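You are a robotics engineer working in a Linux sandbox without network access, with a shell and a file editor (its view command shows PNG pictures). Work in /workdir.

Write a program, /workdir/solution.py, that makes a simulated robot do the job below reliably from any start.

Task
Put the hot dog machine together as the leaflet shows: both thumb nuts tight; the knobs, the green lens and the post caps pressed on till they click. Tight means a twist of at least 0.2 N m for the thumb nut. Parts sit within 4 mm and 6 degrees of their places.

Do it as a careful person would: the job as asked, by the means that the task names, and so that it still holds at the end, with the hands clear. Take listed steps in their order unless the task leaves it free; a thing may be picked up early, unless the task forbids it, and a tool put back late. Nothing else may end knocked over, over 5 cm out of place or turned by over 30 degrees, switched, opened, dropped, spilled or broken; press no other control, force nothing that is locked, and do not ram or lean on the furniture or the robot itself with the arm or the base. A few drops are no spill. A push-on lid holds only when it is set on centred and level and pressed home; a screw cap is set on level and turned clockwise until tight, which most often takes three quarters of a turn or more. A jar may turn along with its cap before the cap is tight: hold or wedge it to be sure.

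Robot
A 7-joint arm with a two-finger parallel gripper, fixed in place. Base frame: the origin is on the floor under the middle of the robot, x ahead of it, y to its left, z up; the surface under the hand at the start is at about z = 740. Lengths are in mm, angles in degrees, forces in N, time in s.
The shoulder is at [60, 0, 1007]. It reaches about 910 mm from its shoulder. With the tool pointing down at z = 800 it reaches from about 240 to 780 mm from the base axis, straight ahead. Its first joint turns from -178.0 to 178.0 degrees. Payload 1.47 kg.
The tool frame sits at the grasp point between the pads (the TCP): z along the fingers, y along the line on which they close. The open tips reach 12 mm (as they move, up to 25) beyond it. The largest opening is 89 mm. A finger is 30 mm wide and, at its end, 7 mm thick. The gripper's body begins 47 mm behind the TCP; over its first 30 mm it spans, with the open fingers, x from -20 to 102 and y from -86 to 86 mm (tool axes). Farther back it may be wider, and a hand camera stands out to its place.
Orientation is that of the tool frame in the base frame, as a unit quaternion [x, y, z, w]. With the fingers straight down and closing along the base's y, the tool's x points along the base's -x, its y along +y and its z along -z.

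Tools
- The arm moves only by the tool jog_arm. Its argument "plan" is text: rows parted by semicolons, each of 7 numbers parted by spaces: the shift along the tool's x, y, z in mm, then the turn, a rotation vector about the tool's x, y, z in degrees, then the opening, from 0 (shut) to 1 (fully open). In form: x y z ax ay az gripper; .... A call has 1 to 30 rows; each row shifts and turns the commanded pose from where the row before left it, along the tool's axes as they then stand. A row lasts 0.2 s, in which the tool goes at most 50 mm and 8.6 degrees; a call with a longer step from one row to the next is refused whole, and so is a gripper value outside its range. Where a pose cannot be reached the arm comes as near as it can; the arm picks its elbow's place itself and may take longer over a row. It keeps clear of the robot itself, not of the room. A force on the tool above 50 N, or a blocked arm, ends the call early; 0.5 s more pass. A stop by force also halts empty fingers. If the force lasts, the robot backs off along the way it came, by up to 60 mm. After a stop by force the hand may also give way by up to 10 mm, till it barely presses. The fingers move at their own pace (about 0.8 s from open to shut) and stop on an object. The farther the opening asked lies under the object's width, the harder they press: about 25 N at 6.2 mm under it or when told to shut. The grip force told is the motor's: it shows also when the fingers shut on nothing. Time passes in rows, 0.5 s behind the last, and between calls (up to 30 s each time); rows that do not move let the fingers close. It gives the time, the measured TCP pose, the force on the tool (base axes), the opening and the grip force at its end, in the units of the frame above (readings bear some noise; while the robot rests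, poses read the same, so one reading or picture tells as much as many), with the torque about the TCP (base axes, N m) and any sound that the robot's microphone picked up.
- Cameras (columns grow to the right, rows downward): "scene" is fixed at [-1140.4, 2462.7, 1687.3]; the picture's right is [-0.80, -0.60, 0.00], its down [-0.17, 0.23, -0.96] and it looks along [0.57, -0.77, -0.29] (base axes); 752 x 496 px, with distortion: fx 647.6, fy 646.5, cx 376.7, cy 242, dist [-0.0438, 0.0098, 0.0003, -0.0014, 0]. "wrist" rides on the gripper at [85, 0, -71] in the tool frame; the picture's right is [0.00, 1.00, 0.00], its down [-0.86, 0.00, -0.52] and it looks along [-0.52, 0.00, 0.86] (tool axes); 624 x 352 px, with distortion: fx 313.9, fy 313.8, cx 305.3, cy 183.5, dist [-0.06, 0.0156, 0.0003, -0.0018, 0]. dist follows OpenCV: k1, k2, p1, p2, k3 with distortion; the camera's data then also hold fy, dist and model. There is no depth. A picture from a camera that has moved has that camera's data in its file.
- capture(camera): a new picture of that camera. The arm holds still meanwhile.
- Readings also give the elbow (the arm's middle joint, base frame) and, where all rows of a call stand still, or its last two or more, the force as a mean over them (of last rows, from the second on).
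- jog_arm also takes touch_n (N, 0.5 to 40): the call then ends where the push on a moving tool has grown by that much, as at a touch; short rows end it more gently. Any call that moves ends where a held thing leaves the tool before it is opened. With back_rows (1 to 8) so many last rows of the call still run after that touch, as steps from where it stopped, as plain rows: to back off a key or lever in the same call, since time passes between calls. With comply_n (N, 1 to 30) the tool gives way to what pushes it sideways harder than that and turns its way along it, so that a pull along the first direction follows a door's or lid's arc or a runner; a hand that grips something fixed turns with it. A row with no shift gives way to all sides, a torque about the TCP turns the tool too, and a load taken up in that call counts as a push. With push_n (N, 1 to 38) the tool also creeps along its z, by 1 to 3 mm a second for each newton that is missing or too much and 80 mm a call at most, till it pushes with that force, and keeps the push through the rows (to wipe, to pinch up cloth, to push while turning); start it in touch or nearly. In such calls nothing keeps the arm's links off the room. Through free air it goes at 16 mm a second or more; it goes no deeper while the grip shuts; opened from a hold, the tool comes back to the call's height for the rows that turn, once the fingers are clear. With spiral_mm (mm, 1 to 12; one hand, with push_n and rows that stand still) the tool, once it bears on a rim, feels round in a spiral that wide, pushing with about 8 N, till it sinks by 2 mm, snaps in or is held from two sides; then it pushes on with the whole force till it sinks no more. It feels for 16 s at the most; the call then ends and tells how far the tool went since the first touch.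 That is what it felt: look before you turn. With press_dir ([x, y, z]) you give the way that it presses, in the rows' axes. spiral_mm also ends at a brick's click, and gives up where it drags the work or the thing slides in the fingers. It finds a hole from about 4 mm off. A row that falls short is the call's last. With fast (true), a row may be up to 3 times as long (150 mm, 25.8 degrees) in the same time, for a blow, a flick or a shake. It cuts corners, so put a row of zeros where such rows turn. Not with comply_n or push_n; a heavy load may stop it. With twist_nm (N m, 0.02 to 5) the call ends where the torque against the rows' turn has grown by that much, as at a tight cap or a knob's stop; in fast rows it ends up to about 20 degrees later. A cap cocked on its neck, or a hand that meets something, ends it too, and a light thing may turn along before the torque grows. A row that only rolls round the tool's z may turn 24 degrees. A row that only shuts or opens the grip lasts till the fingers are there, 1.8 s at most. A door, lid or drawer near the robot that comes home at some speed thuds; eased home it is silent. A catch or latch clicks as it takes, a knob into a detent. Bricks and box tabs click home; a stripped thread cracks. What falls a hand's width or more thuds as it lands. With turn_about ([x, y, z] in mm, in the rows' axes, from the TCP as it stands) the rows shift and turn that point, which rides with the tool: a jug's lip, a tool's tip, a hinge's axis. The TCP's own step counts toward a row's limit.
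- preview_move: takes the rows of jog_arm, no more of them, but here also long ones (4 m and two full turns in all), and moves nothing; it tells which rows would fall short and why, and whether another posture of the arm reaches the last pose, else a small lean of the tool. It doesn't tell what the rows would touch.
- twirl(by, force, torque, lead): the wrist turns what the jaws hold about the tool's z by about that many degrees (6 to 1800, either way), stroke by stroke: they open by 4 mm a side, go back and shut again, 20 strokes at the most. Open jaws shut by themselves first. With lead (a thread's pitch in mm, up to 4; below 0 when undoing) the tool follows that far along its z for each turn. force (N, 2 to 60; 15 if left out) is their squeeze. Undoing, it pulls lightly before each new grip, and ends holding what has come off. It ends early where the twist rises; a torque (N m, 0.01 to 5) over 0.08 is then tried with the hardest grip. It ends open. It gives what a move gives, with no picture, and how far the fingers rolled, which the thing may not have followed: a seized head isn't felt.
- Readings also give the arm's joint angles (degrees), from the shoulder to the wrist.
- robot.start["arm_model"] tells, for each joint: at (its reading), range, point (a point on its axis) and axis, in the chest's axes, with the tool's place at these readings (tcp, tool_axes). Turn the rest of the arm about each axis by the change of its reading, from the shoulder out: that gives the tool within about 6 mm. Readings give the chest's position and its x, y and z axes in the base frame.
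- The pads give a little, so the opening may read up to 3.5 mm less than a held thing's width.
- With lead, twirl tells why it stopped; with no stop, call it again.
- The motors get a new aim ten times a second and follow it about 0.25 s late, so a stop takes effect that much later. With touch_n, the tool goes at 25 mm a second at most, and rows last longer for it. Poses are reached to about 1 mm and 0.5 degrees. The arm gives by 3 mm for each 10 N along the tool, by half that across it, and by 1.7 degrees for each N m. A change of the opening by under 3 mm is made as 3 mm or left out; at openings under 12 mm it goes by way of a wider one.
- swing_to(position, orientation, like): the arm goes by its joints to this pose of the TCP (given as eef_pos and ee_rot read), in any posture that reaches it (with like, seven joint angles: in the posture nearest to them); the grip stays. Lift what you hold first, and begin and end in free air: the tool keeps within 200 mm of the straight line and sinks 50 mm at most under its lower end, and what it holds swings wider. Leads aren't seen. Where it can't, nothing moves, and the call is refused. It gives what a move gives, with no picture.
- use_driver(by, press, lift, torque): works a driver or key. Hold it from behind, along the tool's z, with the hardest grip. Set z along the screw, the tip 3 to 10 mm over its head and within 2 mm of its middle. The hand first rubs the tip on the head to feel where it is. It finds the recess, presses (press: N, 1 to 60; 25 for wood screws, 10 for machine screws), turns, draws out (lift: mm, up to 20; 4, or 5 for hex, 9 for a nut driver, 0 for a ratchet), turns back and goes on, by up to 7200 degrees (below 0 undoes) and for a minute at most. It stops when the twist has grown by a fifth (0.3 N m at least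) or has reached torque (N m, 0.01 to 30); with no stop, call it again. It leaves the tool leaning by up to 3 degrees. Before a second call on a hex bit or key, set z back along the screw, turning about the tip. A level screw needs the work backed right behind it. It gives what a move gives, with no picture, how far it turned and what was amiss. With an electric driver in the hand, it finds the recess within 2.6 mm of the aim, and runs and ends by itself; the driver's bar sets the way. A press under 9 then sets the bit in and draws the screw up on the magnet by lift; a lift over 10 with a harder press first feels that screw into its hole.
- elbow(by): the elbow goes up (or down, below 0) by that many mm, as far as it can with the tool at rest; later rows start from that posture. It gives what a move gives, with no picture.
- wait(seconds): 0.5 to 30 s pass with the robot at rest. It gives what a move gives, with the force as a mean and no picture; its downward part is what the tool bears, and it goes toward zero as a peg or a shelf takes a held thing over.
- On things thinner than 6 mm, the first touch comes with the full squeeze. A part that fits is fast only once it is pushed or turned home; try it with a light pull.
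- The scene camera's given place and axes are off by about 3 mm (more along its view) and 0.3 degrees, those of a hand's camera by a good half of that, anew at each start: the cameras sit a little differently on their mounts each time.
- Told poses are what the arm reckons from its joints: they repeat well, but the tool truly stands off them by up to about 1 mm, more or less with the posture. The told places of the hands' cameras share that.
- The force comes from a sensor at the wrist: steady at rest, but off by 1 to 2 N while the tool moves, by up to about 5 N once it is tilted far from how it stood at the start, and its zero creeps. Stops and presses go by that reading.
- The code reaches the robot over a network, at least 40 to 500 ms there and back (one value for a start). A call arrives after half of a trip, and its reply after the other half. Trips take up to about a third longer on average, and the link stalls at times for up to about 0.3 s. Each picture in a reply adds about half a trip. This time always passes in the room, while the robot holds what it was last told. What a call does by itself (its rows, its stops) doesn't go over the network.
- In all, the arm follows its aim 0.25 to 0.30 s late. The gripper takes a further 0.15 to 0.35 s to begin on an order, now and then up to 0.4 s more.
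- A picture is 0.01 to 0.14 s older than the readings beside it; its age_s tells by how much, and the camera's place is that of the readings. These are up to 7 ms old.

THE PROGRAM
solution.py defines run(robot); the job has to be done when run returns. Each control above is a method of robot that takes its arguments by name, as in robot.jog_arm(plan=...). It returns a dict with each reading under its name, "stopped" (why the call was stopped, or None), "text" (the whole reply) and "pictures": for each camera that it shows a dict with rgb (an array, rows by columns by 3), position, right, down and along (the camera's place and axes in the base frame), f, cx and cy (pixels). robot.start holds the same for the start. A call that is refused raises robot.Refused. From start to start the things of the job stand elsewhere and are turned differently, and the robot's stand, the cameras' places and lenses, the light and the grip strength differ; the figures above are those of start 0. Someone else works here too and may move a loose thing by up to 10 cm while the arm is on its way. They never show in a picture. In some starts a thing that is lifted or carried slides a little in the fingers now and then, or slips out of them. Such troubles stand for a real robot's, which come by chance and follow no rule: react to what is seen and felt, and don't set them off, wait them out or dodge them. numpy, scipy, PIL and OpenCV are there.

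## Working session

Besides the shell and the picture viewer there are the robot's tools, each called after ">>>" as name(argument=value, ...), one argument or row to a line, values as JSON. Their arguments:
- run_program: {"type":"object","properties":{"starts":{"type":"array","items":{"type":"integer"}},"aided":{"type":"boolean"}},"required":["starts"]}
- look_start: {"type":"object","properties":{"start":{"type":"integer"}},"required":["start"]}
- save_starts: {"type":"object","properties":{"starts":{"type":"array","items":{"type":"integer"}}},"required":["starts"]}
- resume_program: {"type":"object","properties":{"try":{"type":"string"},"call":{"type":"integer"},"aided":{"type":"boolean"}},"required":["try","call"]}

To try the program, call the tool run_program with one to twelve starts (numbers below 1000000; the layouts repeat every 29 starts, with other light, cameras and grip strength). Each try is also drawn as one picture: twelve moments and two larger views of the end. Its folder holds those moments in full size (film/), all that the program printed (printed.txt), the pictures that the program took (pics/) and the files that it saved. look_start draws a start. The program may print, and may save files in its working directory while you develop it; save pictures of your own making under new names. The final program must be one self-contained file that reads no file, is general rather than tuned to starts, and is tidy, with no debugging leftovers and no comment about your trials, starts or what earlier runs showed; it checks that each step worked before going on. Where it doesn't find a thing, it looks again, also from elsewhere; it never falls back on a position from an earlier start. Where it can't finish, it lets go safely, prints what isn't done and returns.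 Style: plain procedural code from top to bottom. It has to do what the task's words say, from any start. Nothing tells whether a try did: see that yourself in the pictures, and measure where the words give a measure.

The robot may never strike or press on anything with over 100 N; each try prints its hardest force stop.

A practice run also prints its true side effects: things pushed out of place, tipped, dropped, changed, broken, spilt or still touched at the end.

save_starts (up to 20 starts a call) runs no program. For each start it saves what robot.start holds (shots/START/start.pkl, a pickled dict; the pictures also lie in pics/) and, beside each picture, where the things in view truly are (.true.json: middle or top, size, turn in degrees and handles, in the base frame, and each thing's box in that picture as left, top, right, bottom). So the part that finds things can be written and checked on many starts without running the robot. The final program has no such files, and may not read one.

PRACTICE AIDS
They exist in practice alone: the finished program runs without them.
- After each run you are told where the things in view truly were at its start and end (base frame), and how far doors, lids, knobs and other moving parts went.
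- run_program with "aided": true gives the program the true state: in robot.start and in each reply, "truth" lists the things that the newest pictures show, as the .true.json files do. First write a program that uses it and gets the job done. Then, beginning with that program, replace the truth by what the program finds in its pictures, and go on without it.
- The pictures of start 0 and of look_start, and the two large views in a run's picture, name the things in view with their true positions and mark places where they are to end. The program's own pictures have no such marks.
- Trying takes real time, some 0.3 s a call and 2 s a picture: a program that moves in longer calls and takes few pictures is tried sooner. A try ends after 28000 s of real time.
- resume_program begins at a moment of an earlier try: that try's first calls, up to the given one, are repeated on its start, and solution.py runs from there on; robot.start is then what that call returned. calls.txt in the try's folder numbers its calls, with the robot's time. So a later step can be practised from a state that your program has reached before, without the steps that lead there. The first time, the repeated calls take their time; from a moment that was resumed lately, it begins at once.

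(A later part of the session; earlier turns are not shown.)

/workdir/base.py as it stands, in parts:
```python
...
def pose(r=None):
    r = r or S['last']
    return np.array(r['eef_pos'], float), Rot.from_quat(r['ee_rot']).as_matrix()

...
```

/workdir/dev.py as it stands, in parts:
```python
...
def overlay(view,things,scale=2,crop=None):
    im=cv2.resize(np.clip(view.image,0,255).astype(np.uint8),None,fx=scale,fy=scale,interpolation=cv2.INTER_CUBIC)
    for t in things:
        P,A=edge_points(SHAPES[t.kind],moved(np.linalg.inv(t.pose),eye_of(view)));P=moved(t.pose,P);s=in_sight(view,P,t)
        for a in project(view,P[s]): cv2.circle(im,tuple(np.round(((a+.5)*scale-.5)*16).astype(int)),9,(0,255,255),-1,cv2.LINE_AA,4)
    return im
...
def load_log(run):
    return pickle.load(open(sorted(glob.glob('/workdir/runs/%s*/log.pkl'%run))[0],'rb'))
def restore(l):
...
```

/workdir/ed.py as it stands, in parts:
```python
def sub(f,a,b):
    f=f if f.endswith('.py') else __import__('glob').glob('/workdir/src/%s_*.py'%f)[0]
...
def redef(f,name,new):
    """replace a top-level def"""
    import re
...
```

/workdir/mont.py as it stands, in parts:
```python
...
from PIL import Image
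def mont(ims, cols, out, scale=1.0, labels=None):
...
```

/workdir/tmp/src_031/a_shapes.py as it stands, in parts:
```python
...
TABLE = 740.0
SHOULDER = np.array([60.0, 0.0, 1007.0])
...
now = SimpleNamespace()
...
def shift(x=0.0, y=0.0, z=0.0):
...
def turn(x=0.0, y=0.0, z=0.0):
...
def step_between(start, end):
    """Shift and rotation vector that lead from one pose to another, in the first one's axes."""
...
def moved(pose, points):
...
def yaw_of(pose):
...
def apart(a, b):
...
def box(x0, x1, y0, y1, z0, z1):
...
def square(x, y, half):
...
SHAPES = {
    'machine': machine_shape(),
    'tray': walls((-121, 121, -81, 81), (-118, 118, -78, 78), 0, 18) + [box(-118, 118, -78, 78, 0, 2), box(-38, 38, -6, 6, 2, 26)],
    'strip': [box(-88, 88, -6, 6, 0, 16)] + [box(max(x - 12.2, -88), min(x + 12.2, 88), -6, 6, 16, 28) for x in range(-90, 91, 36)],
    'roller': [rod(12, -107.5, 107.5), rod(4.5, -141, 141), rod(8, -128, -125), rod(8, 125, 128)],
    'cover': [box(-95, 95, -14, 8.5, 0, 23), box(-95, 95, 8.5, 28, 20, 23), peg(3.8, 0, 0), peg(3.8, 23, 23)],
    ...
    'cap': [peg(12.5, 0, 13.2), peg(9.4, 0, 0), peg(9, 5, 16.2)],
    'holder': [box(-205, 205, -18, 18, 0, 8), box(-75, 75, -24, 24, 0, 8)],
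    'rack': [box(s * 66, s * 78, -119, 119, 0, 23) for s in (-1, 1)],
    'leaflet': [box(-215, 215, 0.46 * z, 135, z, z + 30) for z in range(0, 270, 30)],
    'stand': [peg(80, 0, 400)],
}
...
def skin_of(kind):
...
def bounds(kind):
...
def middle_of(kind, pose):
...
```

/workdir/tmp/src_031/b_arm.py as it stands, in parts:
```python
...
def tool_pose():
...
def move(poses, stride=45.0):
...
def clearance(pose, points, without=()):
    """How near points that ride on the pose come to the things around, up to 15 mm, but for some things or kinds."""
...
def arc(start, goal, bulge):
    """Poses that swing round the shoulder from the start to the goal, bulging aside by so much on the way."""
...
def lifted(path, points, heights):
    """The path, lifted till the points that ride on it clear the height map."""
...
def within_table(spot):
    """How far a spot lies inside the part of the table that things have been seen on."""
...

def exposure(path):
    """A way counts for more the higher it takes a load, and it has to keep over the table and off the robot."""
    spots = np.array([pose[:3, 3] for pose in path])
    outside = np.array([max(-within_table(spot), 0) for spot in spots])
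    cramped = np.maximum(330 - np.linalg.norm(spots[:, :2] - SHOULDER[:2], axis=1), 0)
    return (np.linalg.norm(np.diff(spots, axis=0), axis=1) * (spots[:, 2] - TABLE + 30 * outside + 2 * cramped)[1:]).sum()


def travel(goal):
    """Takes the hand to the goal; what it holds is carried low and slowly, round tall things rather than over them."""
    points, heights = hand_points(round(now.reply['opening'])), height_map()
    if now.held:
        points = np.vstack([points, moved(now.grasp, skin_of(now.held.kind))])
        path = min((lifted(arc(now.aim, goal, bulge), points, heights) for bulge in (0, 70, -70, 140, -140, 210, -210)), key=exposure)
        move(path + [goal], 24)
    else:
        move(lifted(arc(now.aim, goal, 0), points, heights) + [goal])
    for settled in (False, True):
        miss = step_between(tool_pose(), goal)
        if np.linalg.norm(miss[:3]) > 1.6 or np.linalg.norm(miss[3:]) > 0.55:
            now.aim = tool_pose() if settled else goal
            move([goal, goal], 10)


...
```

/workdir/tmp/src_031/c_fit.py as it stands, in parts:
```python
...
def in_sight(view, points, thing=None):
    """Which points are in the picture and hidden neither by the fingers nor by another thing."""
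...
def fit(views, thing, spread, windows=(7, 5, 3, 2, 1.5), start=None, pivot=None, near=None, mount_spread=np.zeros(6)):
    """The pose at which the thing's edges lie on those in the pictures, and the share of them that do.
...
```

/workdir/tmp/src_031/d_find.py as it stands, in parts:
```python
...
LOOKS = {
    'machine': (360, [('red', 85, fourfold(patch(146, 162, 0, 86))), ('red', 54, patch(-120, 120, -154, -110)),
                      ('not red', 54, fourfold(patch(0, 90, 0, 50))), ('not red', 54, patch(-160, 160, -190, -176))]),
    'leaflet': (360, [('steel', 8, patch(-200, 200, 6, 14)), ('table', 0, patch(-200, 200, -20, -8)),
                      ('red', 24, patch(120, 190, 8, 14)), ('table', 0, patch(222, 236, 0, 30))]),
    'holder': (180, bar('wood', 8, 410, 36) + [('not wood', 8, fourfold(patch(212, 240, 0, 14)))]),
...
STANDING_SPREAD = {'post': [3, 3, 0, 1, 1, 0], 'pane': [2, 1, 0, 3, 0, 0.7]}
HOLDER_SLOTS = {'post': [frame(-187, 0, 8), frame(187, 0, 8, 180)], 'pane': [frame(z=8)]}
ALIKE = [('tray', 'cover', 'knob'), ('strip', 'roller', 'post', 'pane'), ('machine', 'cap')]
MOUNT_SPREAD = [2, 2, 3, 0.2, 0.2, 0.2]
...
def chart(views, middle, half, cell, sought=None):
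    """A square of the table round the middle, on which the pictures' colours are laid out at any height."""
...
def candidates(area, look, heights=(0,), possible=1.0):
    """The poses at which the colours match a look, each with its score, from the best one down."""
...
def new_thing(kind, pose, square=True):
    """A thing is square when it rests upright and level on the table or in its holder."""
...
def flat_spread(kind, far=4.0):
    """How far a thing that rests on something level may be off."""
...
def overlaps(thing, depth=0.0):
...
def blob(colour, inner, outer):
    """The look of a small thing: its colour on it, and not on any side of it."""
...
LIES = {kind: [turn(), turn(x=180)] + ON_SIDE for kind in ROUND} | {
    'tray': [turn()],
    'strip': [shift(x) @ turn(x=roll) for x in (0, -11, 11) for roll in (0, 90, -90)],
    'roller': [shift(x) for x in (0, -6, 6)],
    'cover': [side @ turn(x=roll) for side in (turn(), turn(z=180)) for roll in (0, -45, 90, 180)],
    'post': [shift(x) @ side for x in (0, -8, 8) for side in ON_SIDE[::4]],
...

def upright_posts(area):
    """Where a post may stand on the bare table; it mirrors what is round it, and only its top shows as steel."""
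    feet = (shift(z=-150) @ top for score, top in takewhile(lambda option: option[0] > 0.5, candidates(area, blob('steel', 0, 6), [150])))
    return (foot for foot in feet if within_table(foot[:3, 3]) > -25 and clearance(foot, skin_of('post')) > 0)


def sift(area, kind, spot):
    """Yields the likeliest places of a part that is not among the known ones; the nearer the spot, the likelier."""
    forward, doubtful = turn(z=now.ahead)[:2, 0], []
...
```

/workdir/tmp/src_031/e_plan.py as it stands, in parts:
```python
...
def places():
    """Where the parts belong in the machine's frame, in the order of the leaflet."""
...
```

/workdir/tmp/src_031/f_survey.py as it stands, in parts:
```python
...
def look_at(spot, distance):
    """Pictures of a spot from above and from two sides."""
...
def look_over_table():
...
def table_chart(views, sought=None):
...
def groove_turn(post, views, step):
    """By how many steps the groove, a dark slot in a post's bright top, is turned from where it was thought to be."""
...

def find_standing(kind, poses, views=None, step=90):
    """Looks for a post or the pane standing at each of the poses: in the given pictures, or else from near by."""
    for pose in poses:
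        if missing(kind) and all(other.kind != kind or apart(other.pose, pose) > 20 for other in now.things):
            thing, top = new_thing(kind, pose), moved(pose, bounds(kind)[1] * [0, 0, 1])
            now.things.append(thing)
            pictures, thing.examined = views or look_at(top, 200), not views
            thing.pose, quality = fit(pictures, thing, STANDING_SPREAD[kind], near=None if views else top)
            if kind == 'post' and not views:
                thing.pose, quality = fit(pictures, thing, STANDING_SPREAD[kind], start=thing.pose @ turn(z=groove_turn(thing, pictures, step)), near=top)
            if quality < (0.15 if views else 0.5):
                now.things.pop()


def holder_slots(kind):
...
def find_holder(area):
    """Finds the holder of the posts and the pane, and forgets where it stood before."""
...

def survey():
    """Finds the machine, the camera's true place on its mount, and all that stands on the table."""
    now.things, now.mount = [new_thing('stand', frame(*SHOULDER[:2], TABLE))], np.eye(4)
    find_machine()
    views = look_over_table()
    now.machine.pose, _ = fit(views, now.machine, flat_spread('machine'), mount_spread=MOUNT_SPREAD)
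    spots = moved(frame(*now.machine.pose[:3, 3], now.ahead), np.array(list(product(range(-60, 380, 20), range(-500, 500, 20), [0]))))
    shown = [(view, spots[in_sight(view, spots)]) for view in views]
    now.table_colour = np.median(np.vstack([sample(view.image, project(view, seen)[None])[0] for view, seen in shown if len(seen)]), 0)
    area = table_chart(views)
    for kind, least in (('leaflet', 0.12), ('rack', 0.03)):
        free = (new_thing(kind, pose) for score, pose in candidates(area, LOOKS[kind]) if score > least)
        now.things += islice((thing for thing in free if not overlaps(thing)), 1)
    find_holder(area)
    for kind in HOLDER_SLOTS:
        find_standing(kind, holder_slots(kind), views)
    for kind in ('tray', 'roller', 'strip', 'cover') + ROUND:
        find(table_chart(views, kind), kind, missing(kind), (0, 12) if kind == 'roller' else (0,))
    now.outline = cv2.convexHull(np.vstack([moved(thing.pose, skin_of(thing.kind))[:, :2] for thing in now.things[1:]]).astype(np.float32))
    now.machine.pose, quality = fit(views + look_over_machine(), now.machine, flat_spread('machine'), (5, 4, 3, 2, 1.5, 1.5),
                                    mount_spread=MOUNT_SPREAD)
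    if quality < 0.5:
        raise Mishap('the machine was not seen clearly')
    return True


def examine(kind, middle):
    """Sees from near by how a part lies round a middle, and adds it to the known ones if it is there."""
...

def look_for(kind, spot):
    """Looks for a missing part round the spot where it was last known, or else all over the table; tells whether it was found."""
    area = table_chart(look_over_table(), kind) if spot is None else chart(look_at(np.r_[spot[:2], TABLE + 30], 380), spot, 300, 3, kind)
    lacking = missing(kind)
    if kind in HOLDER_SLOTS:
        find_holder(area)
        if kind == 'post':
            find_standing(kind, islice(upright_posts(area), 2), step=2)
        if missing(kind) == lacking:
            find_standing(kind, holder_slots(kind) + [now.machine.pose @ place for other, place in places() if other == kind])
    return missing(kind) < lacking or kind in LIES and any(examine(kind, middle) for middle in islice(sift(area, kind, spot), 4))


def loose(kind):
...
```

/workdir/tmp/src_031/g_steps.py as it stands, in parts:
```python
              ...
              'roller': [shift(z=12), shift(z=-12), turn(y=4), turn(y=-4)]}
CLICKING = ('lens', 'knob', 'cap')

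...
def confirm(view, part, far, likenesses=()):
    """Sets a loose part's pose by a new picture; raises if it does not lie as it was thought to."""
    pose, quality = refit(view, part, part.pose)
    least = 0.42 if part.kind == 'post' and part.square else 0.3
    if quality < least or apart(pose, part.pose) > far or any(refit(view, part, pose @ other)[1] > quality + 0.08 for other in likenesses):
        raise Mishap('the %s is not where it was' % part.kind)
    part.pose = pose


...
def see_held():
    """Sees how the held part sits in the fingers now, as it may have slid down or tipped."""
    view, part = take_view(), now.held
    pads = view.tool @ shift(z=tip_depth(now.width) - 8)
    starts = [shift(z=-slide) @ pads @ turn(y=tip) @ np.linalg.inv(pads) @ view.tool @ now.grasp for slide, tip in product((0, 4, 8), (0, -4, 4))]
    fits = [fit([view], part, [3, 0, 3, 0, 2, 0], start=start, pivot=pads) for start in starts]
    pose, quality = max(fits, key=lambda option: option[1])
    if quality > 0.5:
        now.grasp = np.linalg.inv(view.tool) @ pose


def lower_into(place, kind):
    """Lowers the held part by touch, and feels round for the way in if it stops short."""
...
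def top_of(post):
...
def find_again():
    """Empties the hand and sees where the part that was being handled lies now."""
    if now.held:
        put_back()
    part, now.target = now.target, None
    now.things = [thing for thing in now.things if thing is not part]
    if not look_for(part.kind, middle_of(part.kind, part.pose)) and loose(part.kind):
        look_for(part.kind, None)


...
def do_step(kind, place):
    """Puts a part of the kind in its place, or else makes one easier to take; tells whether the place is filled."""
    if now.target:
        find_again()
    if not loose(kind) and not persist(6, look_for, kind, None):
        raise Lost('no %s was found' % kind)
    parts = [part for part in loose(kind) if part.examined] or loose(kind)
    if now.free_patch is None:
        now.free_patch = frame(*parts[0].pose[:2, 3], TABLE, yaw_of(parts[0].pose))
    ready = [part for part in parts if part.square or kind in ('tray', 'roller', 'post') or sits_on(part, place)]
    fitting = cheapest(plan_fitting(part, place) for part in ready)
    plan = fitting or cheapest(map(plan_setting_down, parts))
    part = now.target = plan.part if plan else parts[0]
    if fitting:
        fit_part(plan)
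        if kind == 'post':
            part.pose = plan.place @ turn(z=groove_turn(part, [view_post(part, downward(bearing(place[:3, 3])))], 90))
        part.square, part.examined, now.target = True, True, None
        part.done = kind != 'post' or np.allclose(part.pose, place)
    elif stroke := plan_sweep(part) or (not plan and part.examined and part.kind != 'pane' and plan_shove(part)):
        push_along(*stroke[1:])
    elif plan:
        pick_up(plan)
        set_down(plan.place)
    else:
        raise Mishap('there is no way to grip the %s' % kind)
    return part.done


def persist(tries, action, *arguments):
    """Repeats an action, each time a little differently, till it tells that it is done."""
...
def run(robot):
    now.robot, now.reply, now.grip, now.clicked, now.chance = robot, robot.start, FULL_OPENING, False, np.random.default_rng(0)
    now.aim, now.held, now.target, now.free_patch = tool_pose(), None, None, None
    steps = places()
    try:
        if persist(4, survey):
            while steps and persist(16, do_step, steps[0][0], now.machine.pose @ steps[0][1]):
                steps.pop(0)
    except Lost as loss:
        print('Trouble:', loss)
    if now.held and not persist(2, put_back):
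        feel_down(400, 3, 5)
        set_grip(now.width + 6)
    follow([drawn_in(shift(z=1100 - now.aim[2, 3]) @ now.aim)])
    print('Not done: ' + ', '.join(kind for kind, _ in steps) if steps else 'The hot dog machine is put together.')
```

View /workdir/tmp/a.png

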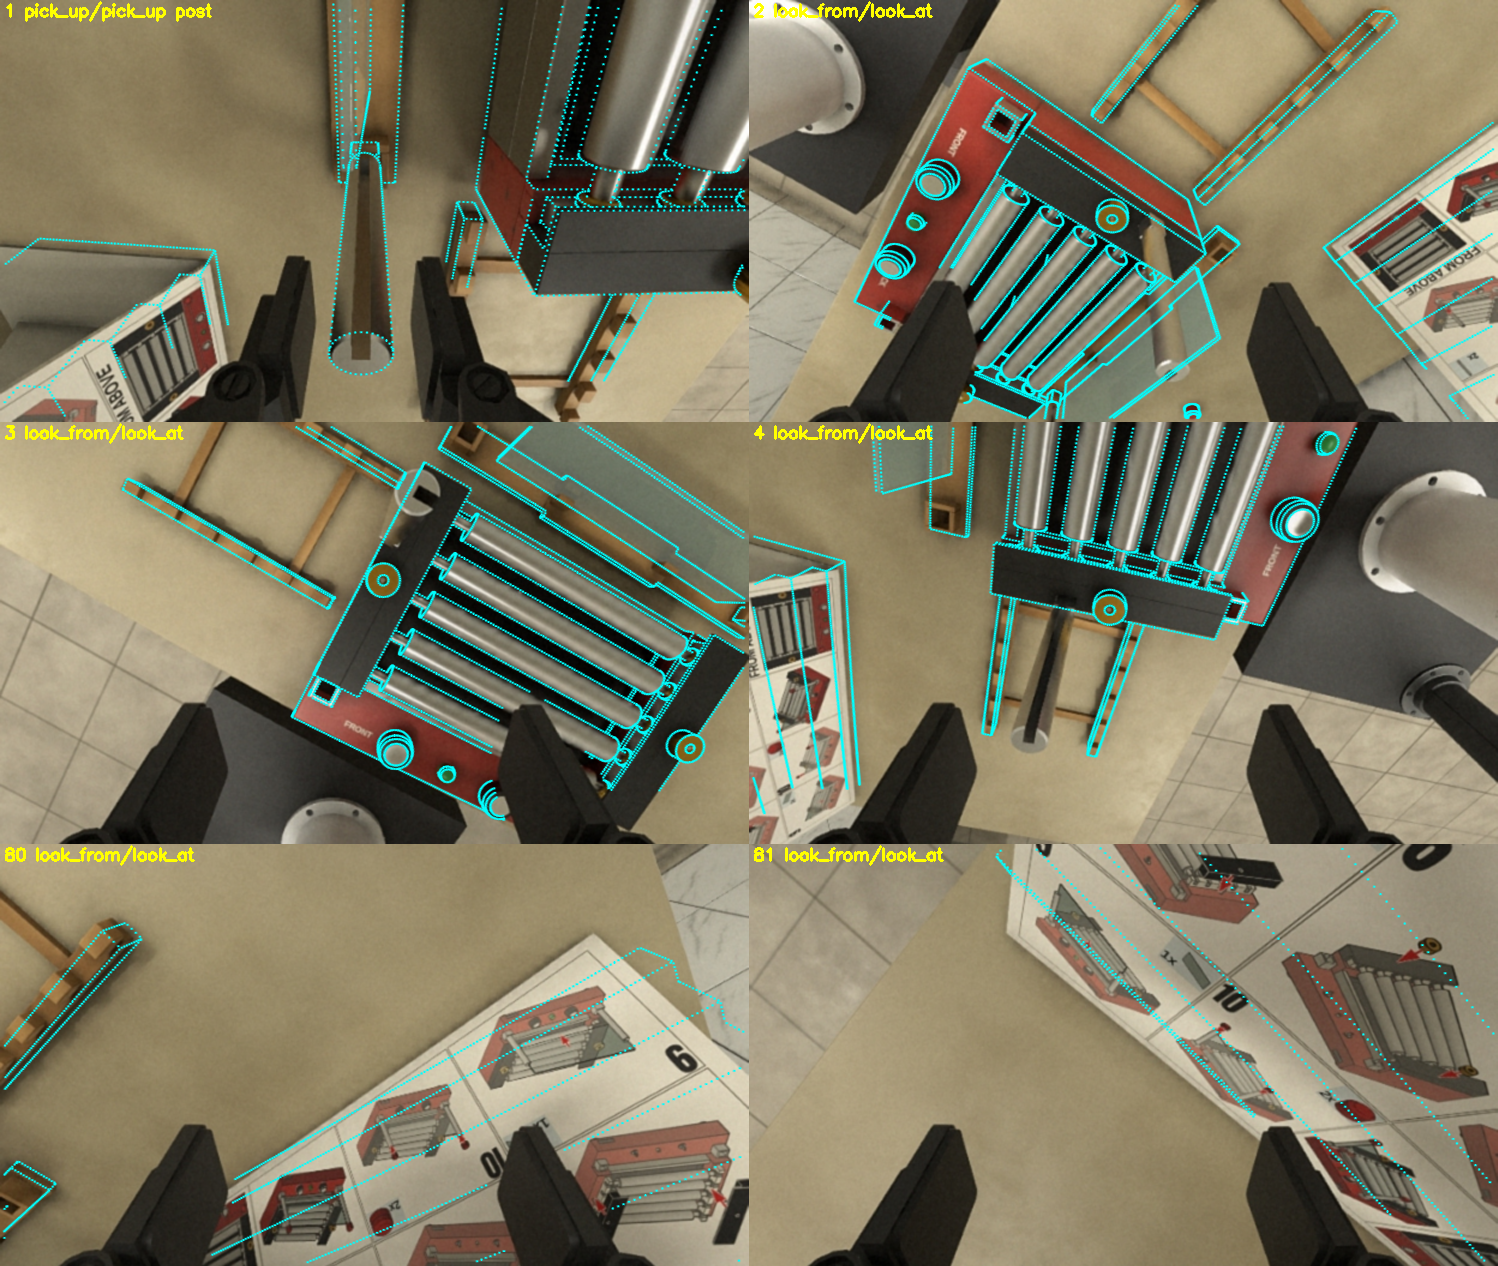

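```bash
cd /workdir && export OMP_NUM_THREADS=1 && cat > t59.py <<'E'
from dev import *
ims=[]
SHAPES['sheet']=[box(-215,215,0,0,0,297)]
for f in sorted(glob.glob('runs/027_start*')+glob.glob('runs/026_start*')):
    L=load_log(f.split('/')[1]);vs=[restore(l) for l in L if 'look_round' in l['tag'] and l['call']<40]
    restore([l for l in L if l['tag'].endswith('tray')][0])
    lf=[t for t in now.things if t.kind=='leaflet']
    if not lf: print(f,'none');continue
    lf=lf[0];now.things.remove(lf) if False else None
    now.things=[t for t in now.things if t is not lf]
    s=new_thing('sheet',lf.pose@turn(x=-24.7))
    s.pose,q=fit(vs,s,[10,10,0,0,0,4],(14,10,7,5,3,2),pivot=lf.pose)
    p2,q2=fit(vs,s,[10,10,0,3,0,4],(5,3,2,1.5))
    print(f[5:],int(f.split('start')[1])%29,step_between(lf.pose@turn(x=-24.7),s.pose)[[0,1,5]],round(q,2),step_between(s.pose,p2)[[0,1,3]],round(q2,2),s.pose[:2,3],round(yaw_of(s.pose),1))
    if len(ims)<6 and f[5:8]=='027':
        v=max(vs,key=lambda v:in_sight(v,moved(s.pose,skin_of('sheet'))).sum());ims.append(overlay(v,[s],1.2))
mont(ims,2,'tmp/a.png',1)
E
python3 t59.py
```

```text
026_start100 13 [-5.35  4.68 -0.43] 0.63 [ 0.04 -0.98 -2.87] 0.67 [735.25 523.45] -82.3
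026_start101 14 [-6.56  5.01 -1.19] 0.53 [-0.08 -0.11 -0.06] 0.55 [690.2  472.13] -80.2
026_start102 15 [-9.86  3.35 -0.34] 0.46 [-0.8  -0.75 -0.92] 0.47 [661.86 264.43] -86.5
026_start104 17 [-2.92  6.69 -1.07] 0.64 [ 0.12 -0.35 -2.78] 0.69 [726.   517.44] -74.2
026_start91 4 [-6.85  4.8  -0.96] 0.58 [-0.6  -0.31 -3.85] 0.71 [706.77 431.57] -81.4
026_start97 10 [-2.66  5.   -0.92] 0.48 [-0.07 -0.21 -0.26] 0.5 [571.8  303.59] -82.8
026_start98 11 [-9.28  4.64 -0.45] 0.52 [-1.15 -0.5  -4.39] 0.71 [687.72 440.85] -89.6
026_start99 12 [-5.84  3.7  -0.03] 0.71 [-1.72 -0.26 -1.22] 0.73 [715.14 256.9 ] -84.7
027_start104 17 [-2.36  6.45 -1.06] 0.63 [ 0.05 -0.19 -3.4 ] 0.7 [725.9  517.09] -74.2
027_start105 18 [-7.95  4.67 -0.28] 0.43 [-0.4  -0.58 -4.33] 0.68 [652.98 418.28] -92.3
027_start107 20 [-4.71  2.99 -0.21] 0.36 [0.06 0.28 0.16] 0.32 [623.5  403.36] -93.7
027_start108 21 [-0.83  3.94 -0.38] 0.44 [-0.17 -0.37 -2.68] 0.45 [672.17 340.44] -92.4
027_start109 22 [-2.75  3.94  0.14] 0.43 [-0.07 -1.13 -0.41] 0.41 [612.3  472.19] -91.8
027_start112 25 [-8.71  5.23 -0.82] 0.64 [-0.22 -0.93 -3.24] 0.7 [731.72 471.58] -79.8
027_start113 26 [-8.89  3.62 -0.35] 0.7 [-0.15 -0.15 -3.73] 0.73 [754.67 349.76] -85.1
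027_start114 27 [-8.53  5.47 -1.12] 0.66 [ 0.29 -0.14 -3.86] 0.72 [702.6  397.04] -75.7
027_start115 28 [-8.22  2.36  0.04] 0.37 [ 0.95 -0.63 -4.22] 0.71 [677.83 479.42] -84.6
027_start97 10 [ 2.52  4.18 -0.98] 0.47 [ 0.04 -0.24  0.04] 0.47 [571.66 302.63] -82.9
```

View /workdir/tmp/a.png

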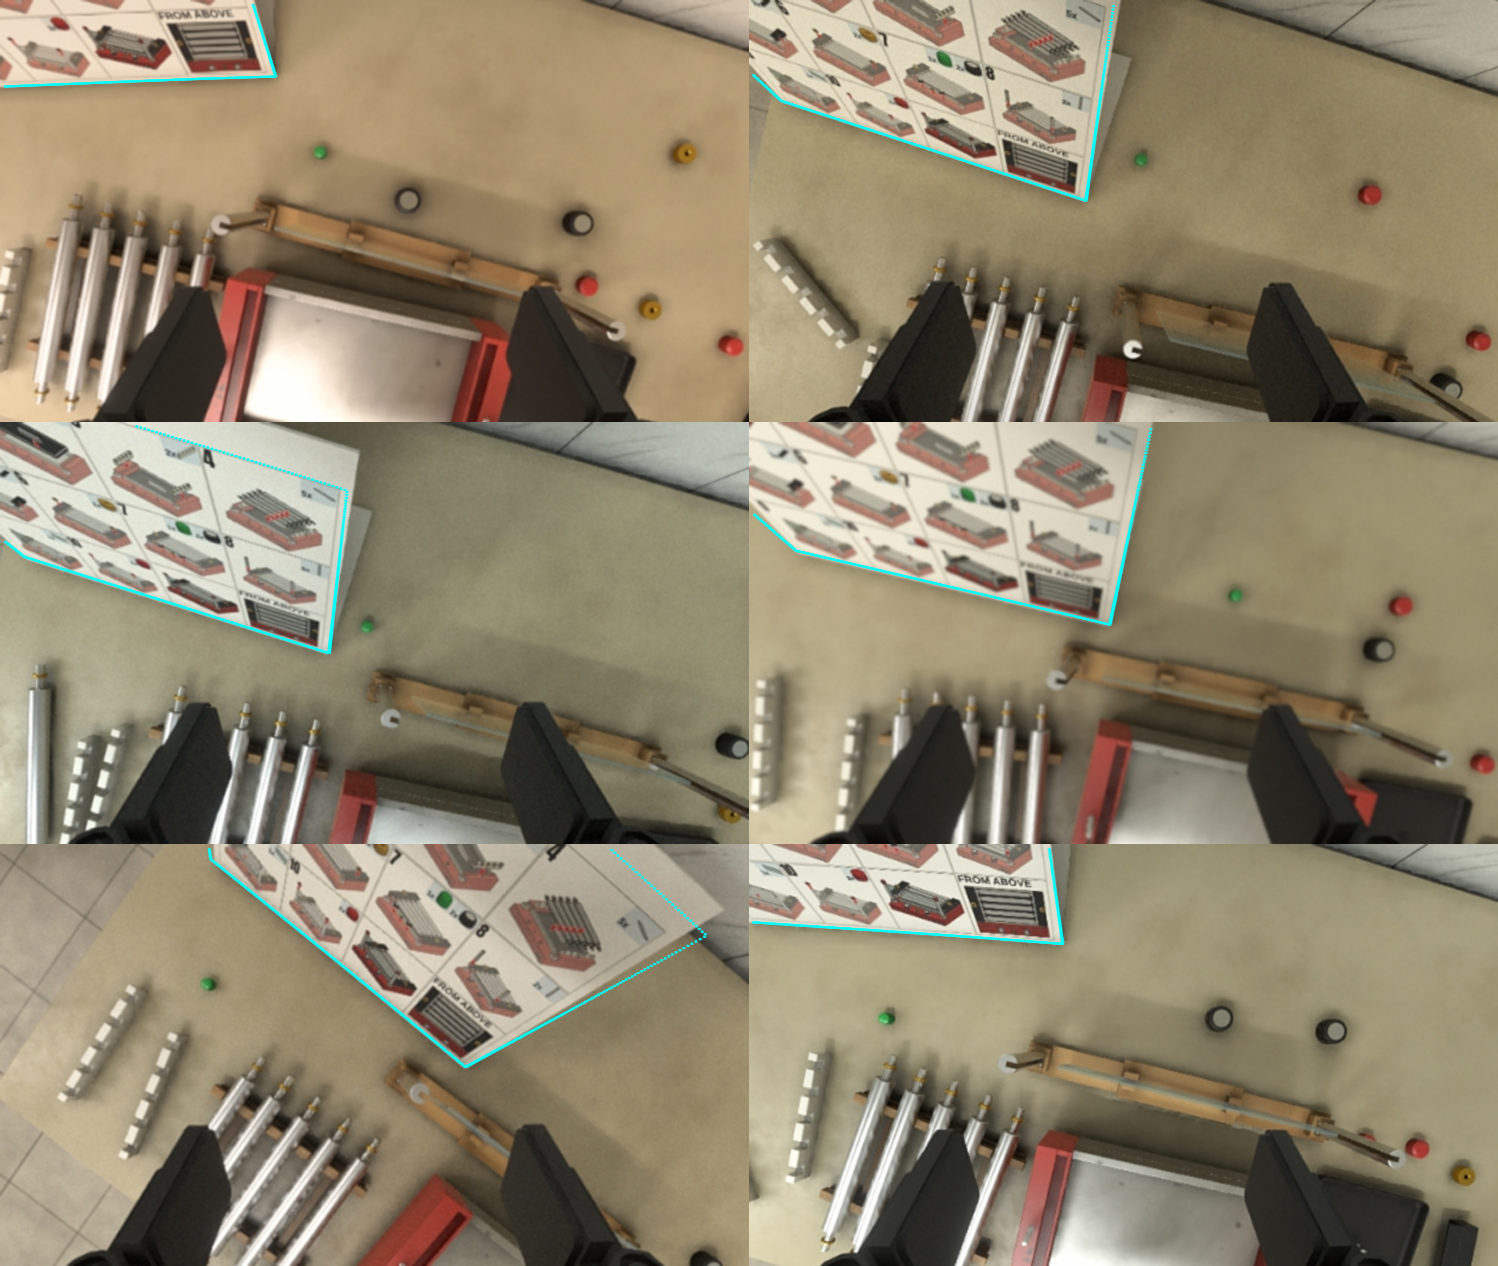

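```bash
cd /workdir && export OMP_NUM_THREADS=1 && cat > t60.py <<'E'
from dev import *
data=[]
for r in ('027_start107','027_start109','027_start97','026_start102'):
    L=load_log(r);vs=[restore(l) for l in L if 'look_round' in l['tag'] and l['call']<40]
    restore([l for l in L if l['tag'].endswith('tray')][0])
    lf=[t for t in now.things if t.kind=='leaflet'][0]
    data.append((vs,lf,[t for t in now.things if t is not lf],now.mount))
def ev(w,h,a,win=(14,10,7,5,3,2)):
    SHAPES['sheet']=[box(-w,w,0,0,0,h)];out=[]
    for vs,lf,now.things,now.mount in data:
        s=new_thing('sheet',lf.pose@turn(x=-a));s.pose,q=fit(vs,s,[10,10,0,0,0,4],win,pivot=lf.pose);out.append((q,s))
    return out
for a in (28,29,30): print(a,[(h,round(np.mean([q for q,s in ev(215,h,a)]),2)) for h in (310,320,325,330,335,340)])
E
python3 t60.py
```

```text
28 [(310, np.float64(0.45)), (320, np.float64(0.44)), (325, np.float64(0.44)), (330, np.float64(0.45)), (335, np.float64(0.44)), (340, np.float64(0.44))]
29 [(310, np.float64(0.53)), (320, np.float64(0.53)), (325, np.float64(0.53)), (330, np.float64(0.53)), (335, np.float64(0.53)), (340, np.float64(0.53))]
30 [(310, np.float64(0.5)), (320, np.float64(0.5)), (325, np.float64(0.5)), (330, np.float64(0.5)), (335, np.float64(0.5)), (340, np.float64(0.5))]
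```

```bash
cd /workdir && export OMP_NUM_THREADS=1 && cat >> t60.py <<'E'
print([(w,round(np.mean([q for q,s in ev(w,330,29.3)]),2)) for w in (212,214,216,218)])
print([(h,round(np.mean([q for q,s in ev(215,h,29.3)]),2)) for h in range(345,420,8)])
o=ev(215,360,29.3);ims=[]
SHAPES['tent']=[box(-215,215,0,200,0,0)]
for (vs,lf,now.things,now.mount),(q,s) in zip(data,o):
    v=max(vs,key=lambda v:in_sight(v,moved(s.pose,skin_of('sheet'))).sum());ims.append(overlay(v,[s,new_thing('tent',s.pose@turn(x=29.3))],1.2))
L=load_log('031_start105');v=restore(L[1]);lf=[t for t in now.things if t.kind=='leaflet'][0];p=lf.pose@shift(-8,4.6);now.things=[]
ims.append(overlay(v,[new_thing('sheet',p@turn(x=-29.3)),new_thing('tent',p)],1.2))
v=restore(L[51]);now.things=[]
ims.append(overlay(v,[new_thing('sheet',p@turn(x=-29.3)),new_thing('tent',p)],1.2))
mont(ims,2,'tmp/a.png',1)
E
sed -i 's/^for a in (28,29,30).*//' t60.py; python3 t60.py
```

```text
[(212, np.float64(0.57)), (214, np.float64(0.57)), (216, np.float64(0.58)), (218, np.float64(0.58))]
[(345, np.float64(0.58)), (353, np.float64(0.58)), (361, np.float64(0.58)), (369, np.float64(0.58)), (377, np.float64(0.58)), (385, np.float64(0.58)), (393, np.float64(0.58)), (401, np.float64(0.58)), (409, np.float64(0.58)), (417, np.float64(0.58))]
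```

View /workdir/tmp/a.png

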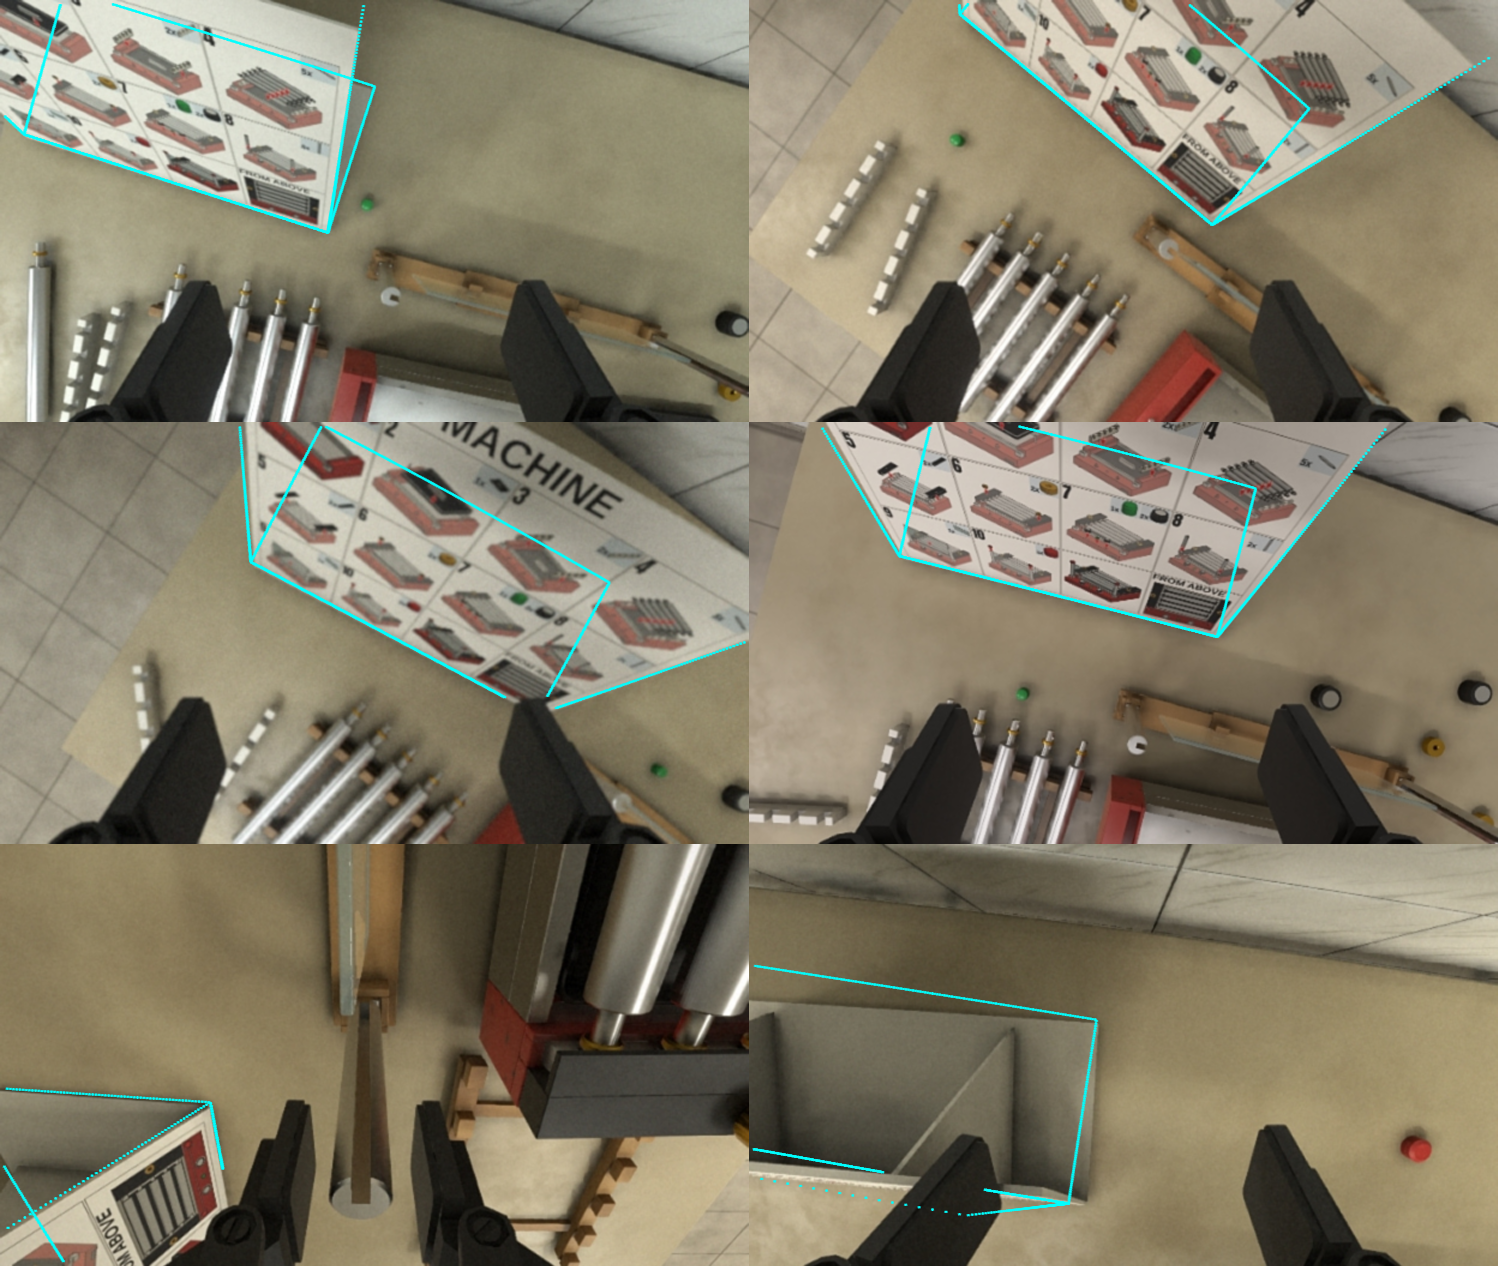

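```bash
cd /workdir && export OMP_NUM_THREADS=1 && cat ed.py && cat > e8.py <<'E'
from ed import *
sub('a',"""    'holder': [box(-205, 205, -18, 18, 0, 8), box(-75, 75, -24, 24, 0, 8)],
    'rack': [box(s * 66, s * 78, -119, 119, 0, 23) for s in (-1, 1)],
    'leaflet': [box(-215, 215, 0.46 * z, 135, z, z + 30) for z in range(0, 270, 30)],
""","""    'holder': [box(-205, 205, -18, 18, 0, 8), box(-75, 75, -24, 24, 0, 8)] + [box(*square(s * 187, 0, 14), 8, 28) for s in (-1, 1)],
    'rack': [box(s * 66, s * 78, -119, 119, 0, 23) for s in (-1, 1)] + [box(-66, 66, s * 64, s * 76, 0, 6) for s in (-1, 1)],
    'leaflet': [box(-215, 215, 0.56 * z, 200, z, z + 30) for z in range(0, 300, 30)],
    'sheet': [box(-215, 215, 0, 0, 0, 340)],
""")
redef('b','exposure','''def exposure(path, load):
    """A way counts for more the higher it takes a load, and it has to keep over the table and off the robot."""
    spots = np.array([pose[:3, 3] for pose in path])
    heights = np.array([moved(pose, load)[:, 2].min() - TABLE for pose in path])
    outside = np.array([max(-within_table(spot), 0) for spot in spots])
    cramped = np.maximum(330 - np.linalg.norm(spots[:, :2] - SHOULDER[:2], axis=1), 0)
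    return (np.linalg.norm(np.diff(spots, axis=0), axis=1) * (heights + 30 * outside + 2 * cramped)[1:]).sum()
''')
sub('b',"""        points = np.vstack([points, moved(now.grasp, skin_of(now.held.kind))])
        path = min((lifted(arc(now.aim, goal, bulge), points, heights) for bulge in (0, 70, -70, 140, -140, 210, -210)), key=exposure)
        move(path + [goal], 24)
""","""        load = moved(now.grasp, skin_of(now.held.kind))
        paths = [lifted(arc(now.aim, goal, bulge), np.vstack([points, load]), heights) for bulge in (0, 70, -70, 140, -140, 210, -210)]
        move(min(paths, key=lambda path: exposure(path, load)) + [goal], 24)
""")
sub('d',"""ALIKE = [""","""# The heights at which a post may come to stand: table, holder, rack, panel and cover.
FOOTINGS = (0, 8, 23, 55, 108)
ALIKE = [""")
redef('d','upright_posts','''def upright_posts(area):
    """Where a post may stand upright; it mirrors what is round it, and only its top shows as steel."""
    for footing in FOOTINGS:
        tops = takewhile(lambda option: option[0] > 0.5, candidates(area, blob('steel', 0, 6), [footing + 150]))
        feet = (shift(z=-150) @ top for _, top in tops if within_table(top[:3, 3]) > -25)
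        borne = (foot for foot in feet if not footing or clearance(foot, np.zeros((1, 3))) < 5)
        yield from islice((foot for foot in borne if not overlaps(new_thing('post', foot))), 4)
''')
E
python3 e8.py && cat > t61.py <<'E'
from dev import *
def case(run,i,n):
    L=load_log(run);vs=[restore(l) for l in L[i:i+n]]
    if n==9 and i<5:
        restore([l for l in L if l['tag'].endswith('tray')][0]);now.things=[t for t in now.things if t.kind!='post']
    for t in now.things:
        if t.kind=='leaflet': t.pose=t.pose@shift(-6,4.5)
    T={tuple(np.round(t['centre'])):t['tilt'] for l in L[i:i+n] for t in l['truth'] or [] if t['name']=='guard post'}
    t=time.time()
    if n==3:
        A=sum(np.eye(3)-np.outer(v.camera[:3,2],v.camera[:3,2]) for v in vs);b=sum((np.eye(3)-np.outer(v.camera[:3,2],v.camera[:3,2]))@v.camera[:3,3] for v in vs)
        area=chart(vs,np.linalg.solve(A,b),300,3,'post')
    else: area=table_chart(vs,'post')
    out=[]
    for tag,P in (('b',list(upright_posts(area))),('s',holder_slots('post')+[now.machine.pose@p for k,p in places() if k=='post'])):
      for foot in P:
        if any(t.kind=='post' and apart(t.pose,foot)<20 for t in now.things): continue
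        pose,q=fit(vs,new_thing('post',foot),STANDING_SPREAD['post'],near=top_of(new_thing('post',foot)));out.append((round(float(q),2),tag,pose[:3,3].round().astype(int).tolist()))
    print(run,i,n,[([int(x) for x in k],v) for k,v in T.items()],len(out),'t',round(time.time()-t,1));print('     ',sorted(out)[::-1][:5])
for a in (('027_start107',102,3),('027_start107',117,9),('027_start112',54,3),('028_start113',1,3),('028_start113',69,3),('029_start113',69,3),('031_start105',2,3),('027_start97',2,9),('027_start104',2,9),('027_start108',2,9)): case(*a)
L=load_log('031_start105');i=[k for k,l in enumerate(L) if 'look_over_table' in l['tag']][0];case('031_start105',i,9)
L=load_log('028_start113');i=[k for k,l in enumerate(L) if 'look_over_table' in l['tag']][0];case('028_start113',i,9)
E
python3 t61.py
```

```text
def sub(f,a,b):
    f=f if f.endswith('.py') else __import__('glob').glob('/workdir/src/%s_*.py'%f)[0]
    s=open(f).read();assert s.count(a)==1,(f,s.count(a),a);open(f,'w').write(s.replace(a,b,1))
def redef(f,name,new):
    """replace a top-level def"""
    import re
    f=f if f.endswith('.py') else __import__('glob').glob('/workdir/src/%s_*.py'%f)[0]
    s=open(f).read();m=re.search(r'^def %s\(.*?(?=^\S|\Z)'%name,s,re.S|re.M);assert m,name
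    open(f,'w').write(s[:m.start()]+(new.strip('\n')+'\n\n\n' if new.strip() else '')+s[m.end():])
027_start107 102 3 [([260, 109, 870], 0), ([439, -250, 815], 0)] 10 t 1.8
      [(0.78, 'b', [440, -250, 740]), (0.49, 's', [581, 107, 748]), (0.36, 'b', [304, -135, 848]), (0.25, 'b', [331, -175, 848]), (0.25, 'b', [273, -127, 795])]
027_start107 117 9 [([260, 109, 870], 0), ([439, -250, 815], 0)] 10 t 4.7
      [(0.79, 'b', [440, -249, 740]), (0.5, 'b', [270, 126, 748]), (0.45, 'b', [272, 128, 763]), (0.41, 'b', [316, -187, 848]), (0.39, 'b', [315, -121, 848])]
027_start112 54 3 [([619, 248, 823], 0), ([556, -127, 763], 101)] 3 t 0.6
      [(0.19, 's', [326, 189, 795]), (0.13, 'b', [266, -129, 740]), (0.12, 's', [627, -124, 748])]
028_start113 1 3 [([605, 187, 823], 0), ([604, -178, 823], 8)] 8 t 1.2
      [(0.68, 'b', [607, -178, 748]), (0.47, 'b', [609, -172, 740]), (0.46, 's', [605, -185, 748]), (0.41, 's', [316, 144, 795]), (0.1, 'b', [819, -216, 740])]
028_start113 69 3 [([445, 349, 753], 86), ([604, -178, 823], 8)] 14 t 2.3
      [(0.86, 's', [604, -186, 748]), (0.49, 'b', [372, 79, 795]), (0.3, 'b', [317, 65, 795]), (0.28, 's', [317, 144, 795]), (0.17, 'b', [395, 153, 848])]
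029_start113 69 3 [([384, 217, 815], 0), ([604, -178, 823], 8)] 14 t 2.3
      [(0.83, 'b', [384, 217, 740]), (0.69, 's', [604, -186, 748]), (0.35, 'b', [321, 75, 795]), (0.33, 'b', [357, 79, 848]), (0.3, 'b', [258, 171, 740])]
031_start105 2 3 [([395, 128, 923], 0), ([540, -260, 823], 0)] 14 t 2.4
      [(0.7, 'b', [395, 128, 848]), (0.32, 'b', [323, 2, 848]), (0.3, 's', [263, -188, 795]), (0.27, 'b', [337, 44, 848]), (0.26, 's', [248, 108, 795])]
027_start97 2 9 [([566, 53, 823], 0), ([543, -320, 823], 0)] 20 t 8.3
      [(0.73, 's', [543, -321, 748]), (0.73, 'b', [543, -321, 748]), (0.59, 's', [565, 52, 748]), (0.49, 'b', [563, 56, 748]), (0.42, 'b', [561, 51, 740])]
027_start104 2 9 [([605, 278, 823], 0), ([602, -96, 823], 0)] 18 t 8.8
      [(0.83, 's', [606, 277, 748]), (0.81, 'b', [606, 277, 748]), (0.75, 'b', [606, 277, 740]), (0.73, 'b', [602, -99, 748]), (0.41, 'b', [315, 586, 763])]
027_start108 2 9 [([606, 160, 823], 0), ([600, -214, 823], 0)] 16 t 8.5
      [(0.68, 's', [601, -215, 748]), (0.68, 'b', [601, -215, 748]), (0.64, 'b', [606, 161, 748]), (0.63, 's', [606, 161, 748]), (0.53, 'b', [600, -216, 740])]
031_start105 23 9 [([395, 128, 923], 0), ([540, -260, 823], 0)] 6 t 3.3
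      [(0.47, 'b', [312, -187, 848]), (0.44, 'b', [311, 15, 795]), (0.41, 'b', [317, -66, 795]), (0.3, 's', [262, -185, 795]), (0.16, 's', [529, 115, 748])]
028_start113 31 9 [([605, 187, 823], 0), ([604, -178, 823], 8)] 10 t 5.1
      [(0.66, 'b', [607, -181, 748]), (0.5, 'b', [608, -174, 740]), (0.5, 'b', [380, -45, 848]), (0.41, 's', [605, -186, 748]), (0.34, 'b', [385, 22, 848])]
```

```bash
cd /workdir && export OMP_NUM_THREADS=1 && cat > e9.py <<'E'
from ed import *
redef('f','find_standing','''def fit_standing(views, kind, pose):
    """The pose near the given one at which a post or the pane fits the pictures, mostly by its top, and how well it does."""
    return fit(views, new_thing(kind, pose), STANDING_SPREAD[kind], near=moved(pose, bounds(kind)[1] * [0, 0, 1]))


def examine_standing(kind, pose, step):
    """Sees from near by whether a post or the pane stands at a pose, turned by some steps, and adds it to the known ones if so."""
    thing = new_thing(kind, pose)
    now.things.append(thing)
    views = look_at(moved(pose, bounds(kind)[1] * [0, 0, 1]), 200)
    now.things.pop()
    thing.pose, quality = fit_standing(views, kind, pose)
    if kind == 'post':
        thing.pose, quality = fit_standing(views, kind, thing.pose @ turn(z=groove_turn(thing, views, step)))
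    thing.examined = quality > 0.5
    now.things += [thing] * bool(thing.examined)
    return thing.examined


def find_standing(area, kind):
    """Looks where the pictures suggest that a post or the pane stands upright, in a slot or free; tells whether one does."""
    find_holder(area)
    slots = holder_slots(kind) + [now.machine.pose @ place for other, place in places() if other == kind]
    options = [(pose, 90, 0.05) for pose in slots] + [(pose, 2, 0) for pose in (upright_posts(area) if kind == 'post' else ())]
    hints = [(fit_standing(area.views, kind, pose)[1] + bonus, pose, step) for pose, step, bonus in options
             if all(other.kind != kind or apart(other.pose, pose) > 20 for other in now.things)]
    least = 0.58 - 0.04 * now.daring if kind == 'post' else 0
    return any(examine_standing(kind, pose, step) for hint, pose, step in sorted(hints, key=lambda option: -option[0])[:2] if hint > least)
''')
sub('f','''def survey():''','''def find_leaflet(area):
    for score, pose in islice((option for option in candidates(area, LOOKS['leaflet']) if not overlaps(new_thing('leaflet', option[1]))), 1):
        if score > 0.12:
            sheet, _ = fit(area.views, new_thing('sheet', pose @ turn(x=-29.3)), flat_spread('sheet', 10), (14, 10, 7, 5, 3, 2), pivot=pose)
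            now.things.append(new_thing('leaflet', sheet @ turn(x=29.3)))


def survey():''')
sub('f','''    for kind, least in (('leaflet', 0.12), ('rack', 0.03)):
        free = (new_thing(kind, pose) for score, pose in candidates(area, LOOKS[kind]) if score > least)
        now.things += islice((thing for thing in free if not overlaps(thing)), 1)
    find_holder(area)
    for kind in HOLDER_SLOTS:
        find_standing(kind, holder_slots(kind), views)
''','''    find_leaflet(area)
    racks = (new_thing('rack', pose) for _, pose in candidates(area, LOOKS['rack']))
    now.things += islice((rack for rack in racks if not overlaps(rack)), 1)
    find_holder(area)
    for thing in [new_thing(kind, pose) for kind in HOLDER_SLOTS for pose in holder_slots(kind)]:
        thing.pose, quality = fit(views, thing, STANDING_SPREAD[thing.kind])
        if quality > 0.15:
            now.things.append(thing)
''')
redef('f','look_for','''def look_for(kind, spot):
    """Looks for a missing part round a spot, or else all over the table; tells whether it was found."""
    area = table_chart(look_over_table(), kind) if spot is None else chart(look_at(np.r_[spot[:2], TABLE + 30], 380), spot, 300, 3, kind)
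    if kind in HOLDER_SLOTS and find_standing(area, kind):
        return True
    return kind in LIES and any(examine(kind, middle) for middle in islice(sift(area, kind, spot), 3))


def search(kind):
    """Looks for a missing part round the spot where one of its kind was lost, then all over the table."""
    return (kind in now.lost and look_for(kind, now.lost[kind])) or look_for(kind, None)
''')
sub('f','''    thing.examined = quality > 0.5
    now.things += [thing] * bool(thing.examined)
    return thing.examined
''','''    if quality > 0.5:
        thing.examined = True
        now.things.append(thing)
    return thing.examined
''')
sub('g','''    if not look_for(part.kind, middle_of(part.kind, part.pose)) and loose(part.kind):
        look_for(part.kind, None)
''','''    now.lost[part.kind] = middle_of(part.kind, part.pose)
    if loose(part.kind):
        search(part.kind)
''')
sub('g',"persist(6, look_for, kind, None)","persist(6, search, kind)")
sub('g',"now.aim, now.held, now.target, now.free_patch = tool_pose(), None, None, None","now.aim, now.held, now.target, now.free_patch, now.lost = tool_pose(), None, None, None, {}")
sub('g','''    least = 0.42 if part.kind == 'post' and part.square else 0.3
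''','''    least = CLEAR_FIT.get(part.kind, 0.3) if part.square and now.daring < 4 else 0.3
''')
sub('g','''CLICKING =''','''# How well a long part has to fit a picture, since many of its edges still do after it has slid lengthwise.
CLEAR_FIT = {'tray': 0.55, 'cover': 0.5, 'strip': 0.45, 'post': 0.42}
CLICKING =''')
E
python3 e9.py && grep -n "daring" src/*.py | cut -c1-170
```

```text
src/e_plan.py:70:    ranked = [((wrist_roll(pose) / 130) ** 2 + lean_of(pose) / 4 + 5 * obscured(pose, part) + now.chance.uniform(0, now.daring), pose)
src/e_plan.py:77:            cost += (9 + 4 * now.daring) / (1 + max(room, 0))
src/f_survey.py:19:    return now.chance.uniform(-amount, amount) * now.daring / 5
src/f_survey.py:115:    least = 0.58 - 0.04 * now.daring if kind == 'post' else 0
src/f_survey.py:172:    if quality < 0.6 - 0.035 * now.daring:
src/g_steps.py:32:    least = CLEAR_FIT.get(part.kind, 0.3) if part.square and now.daring < 4 else 0.3
src/g_steps.py:379:        now.daring = min(attempt, 5)
```

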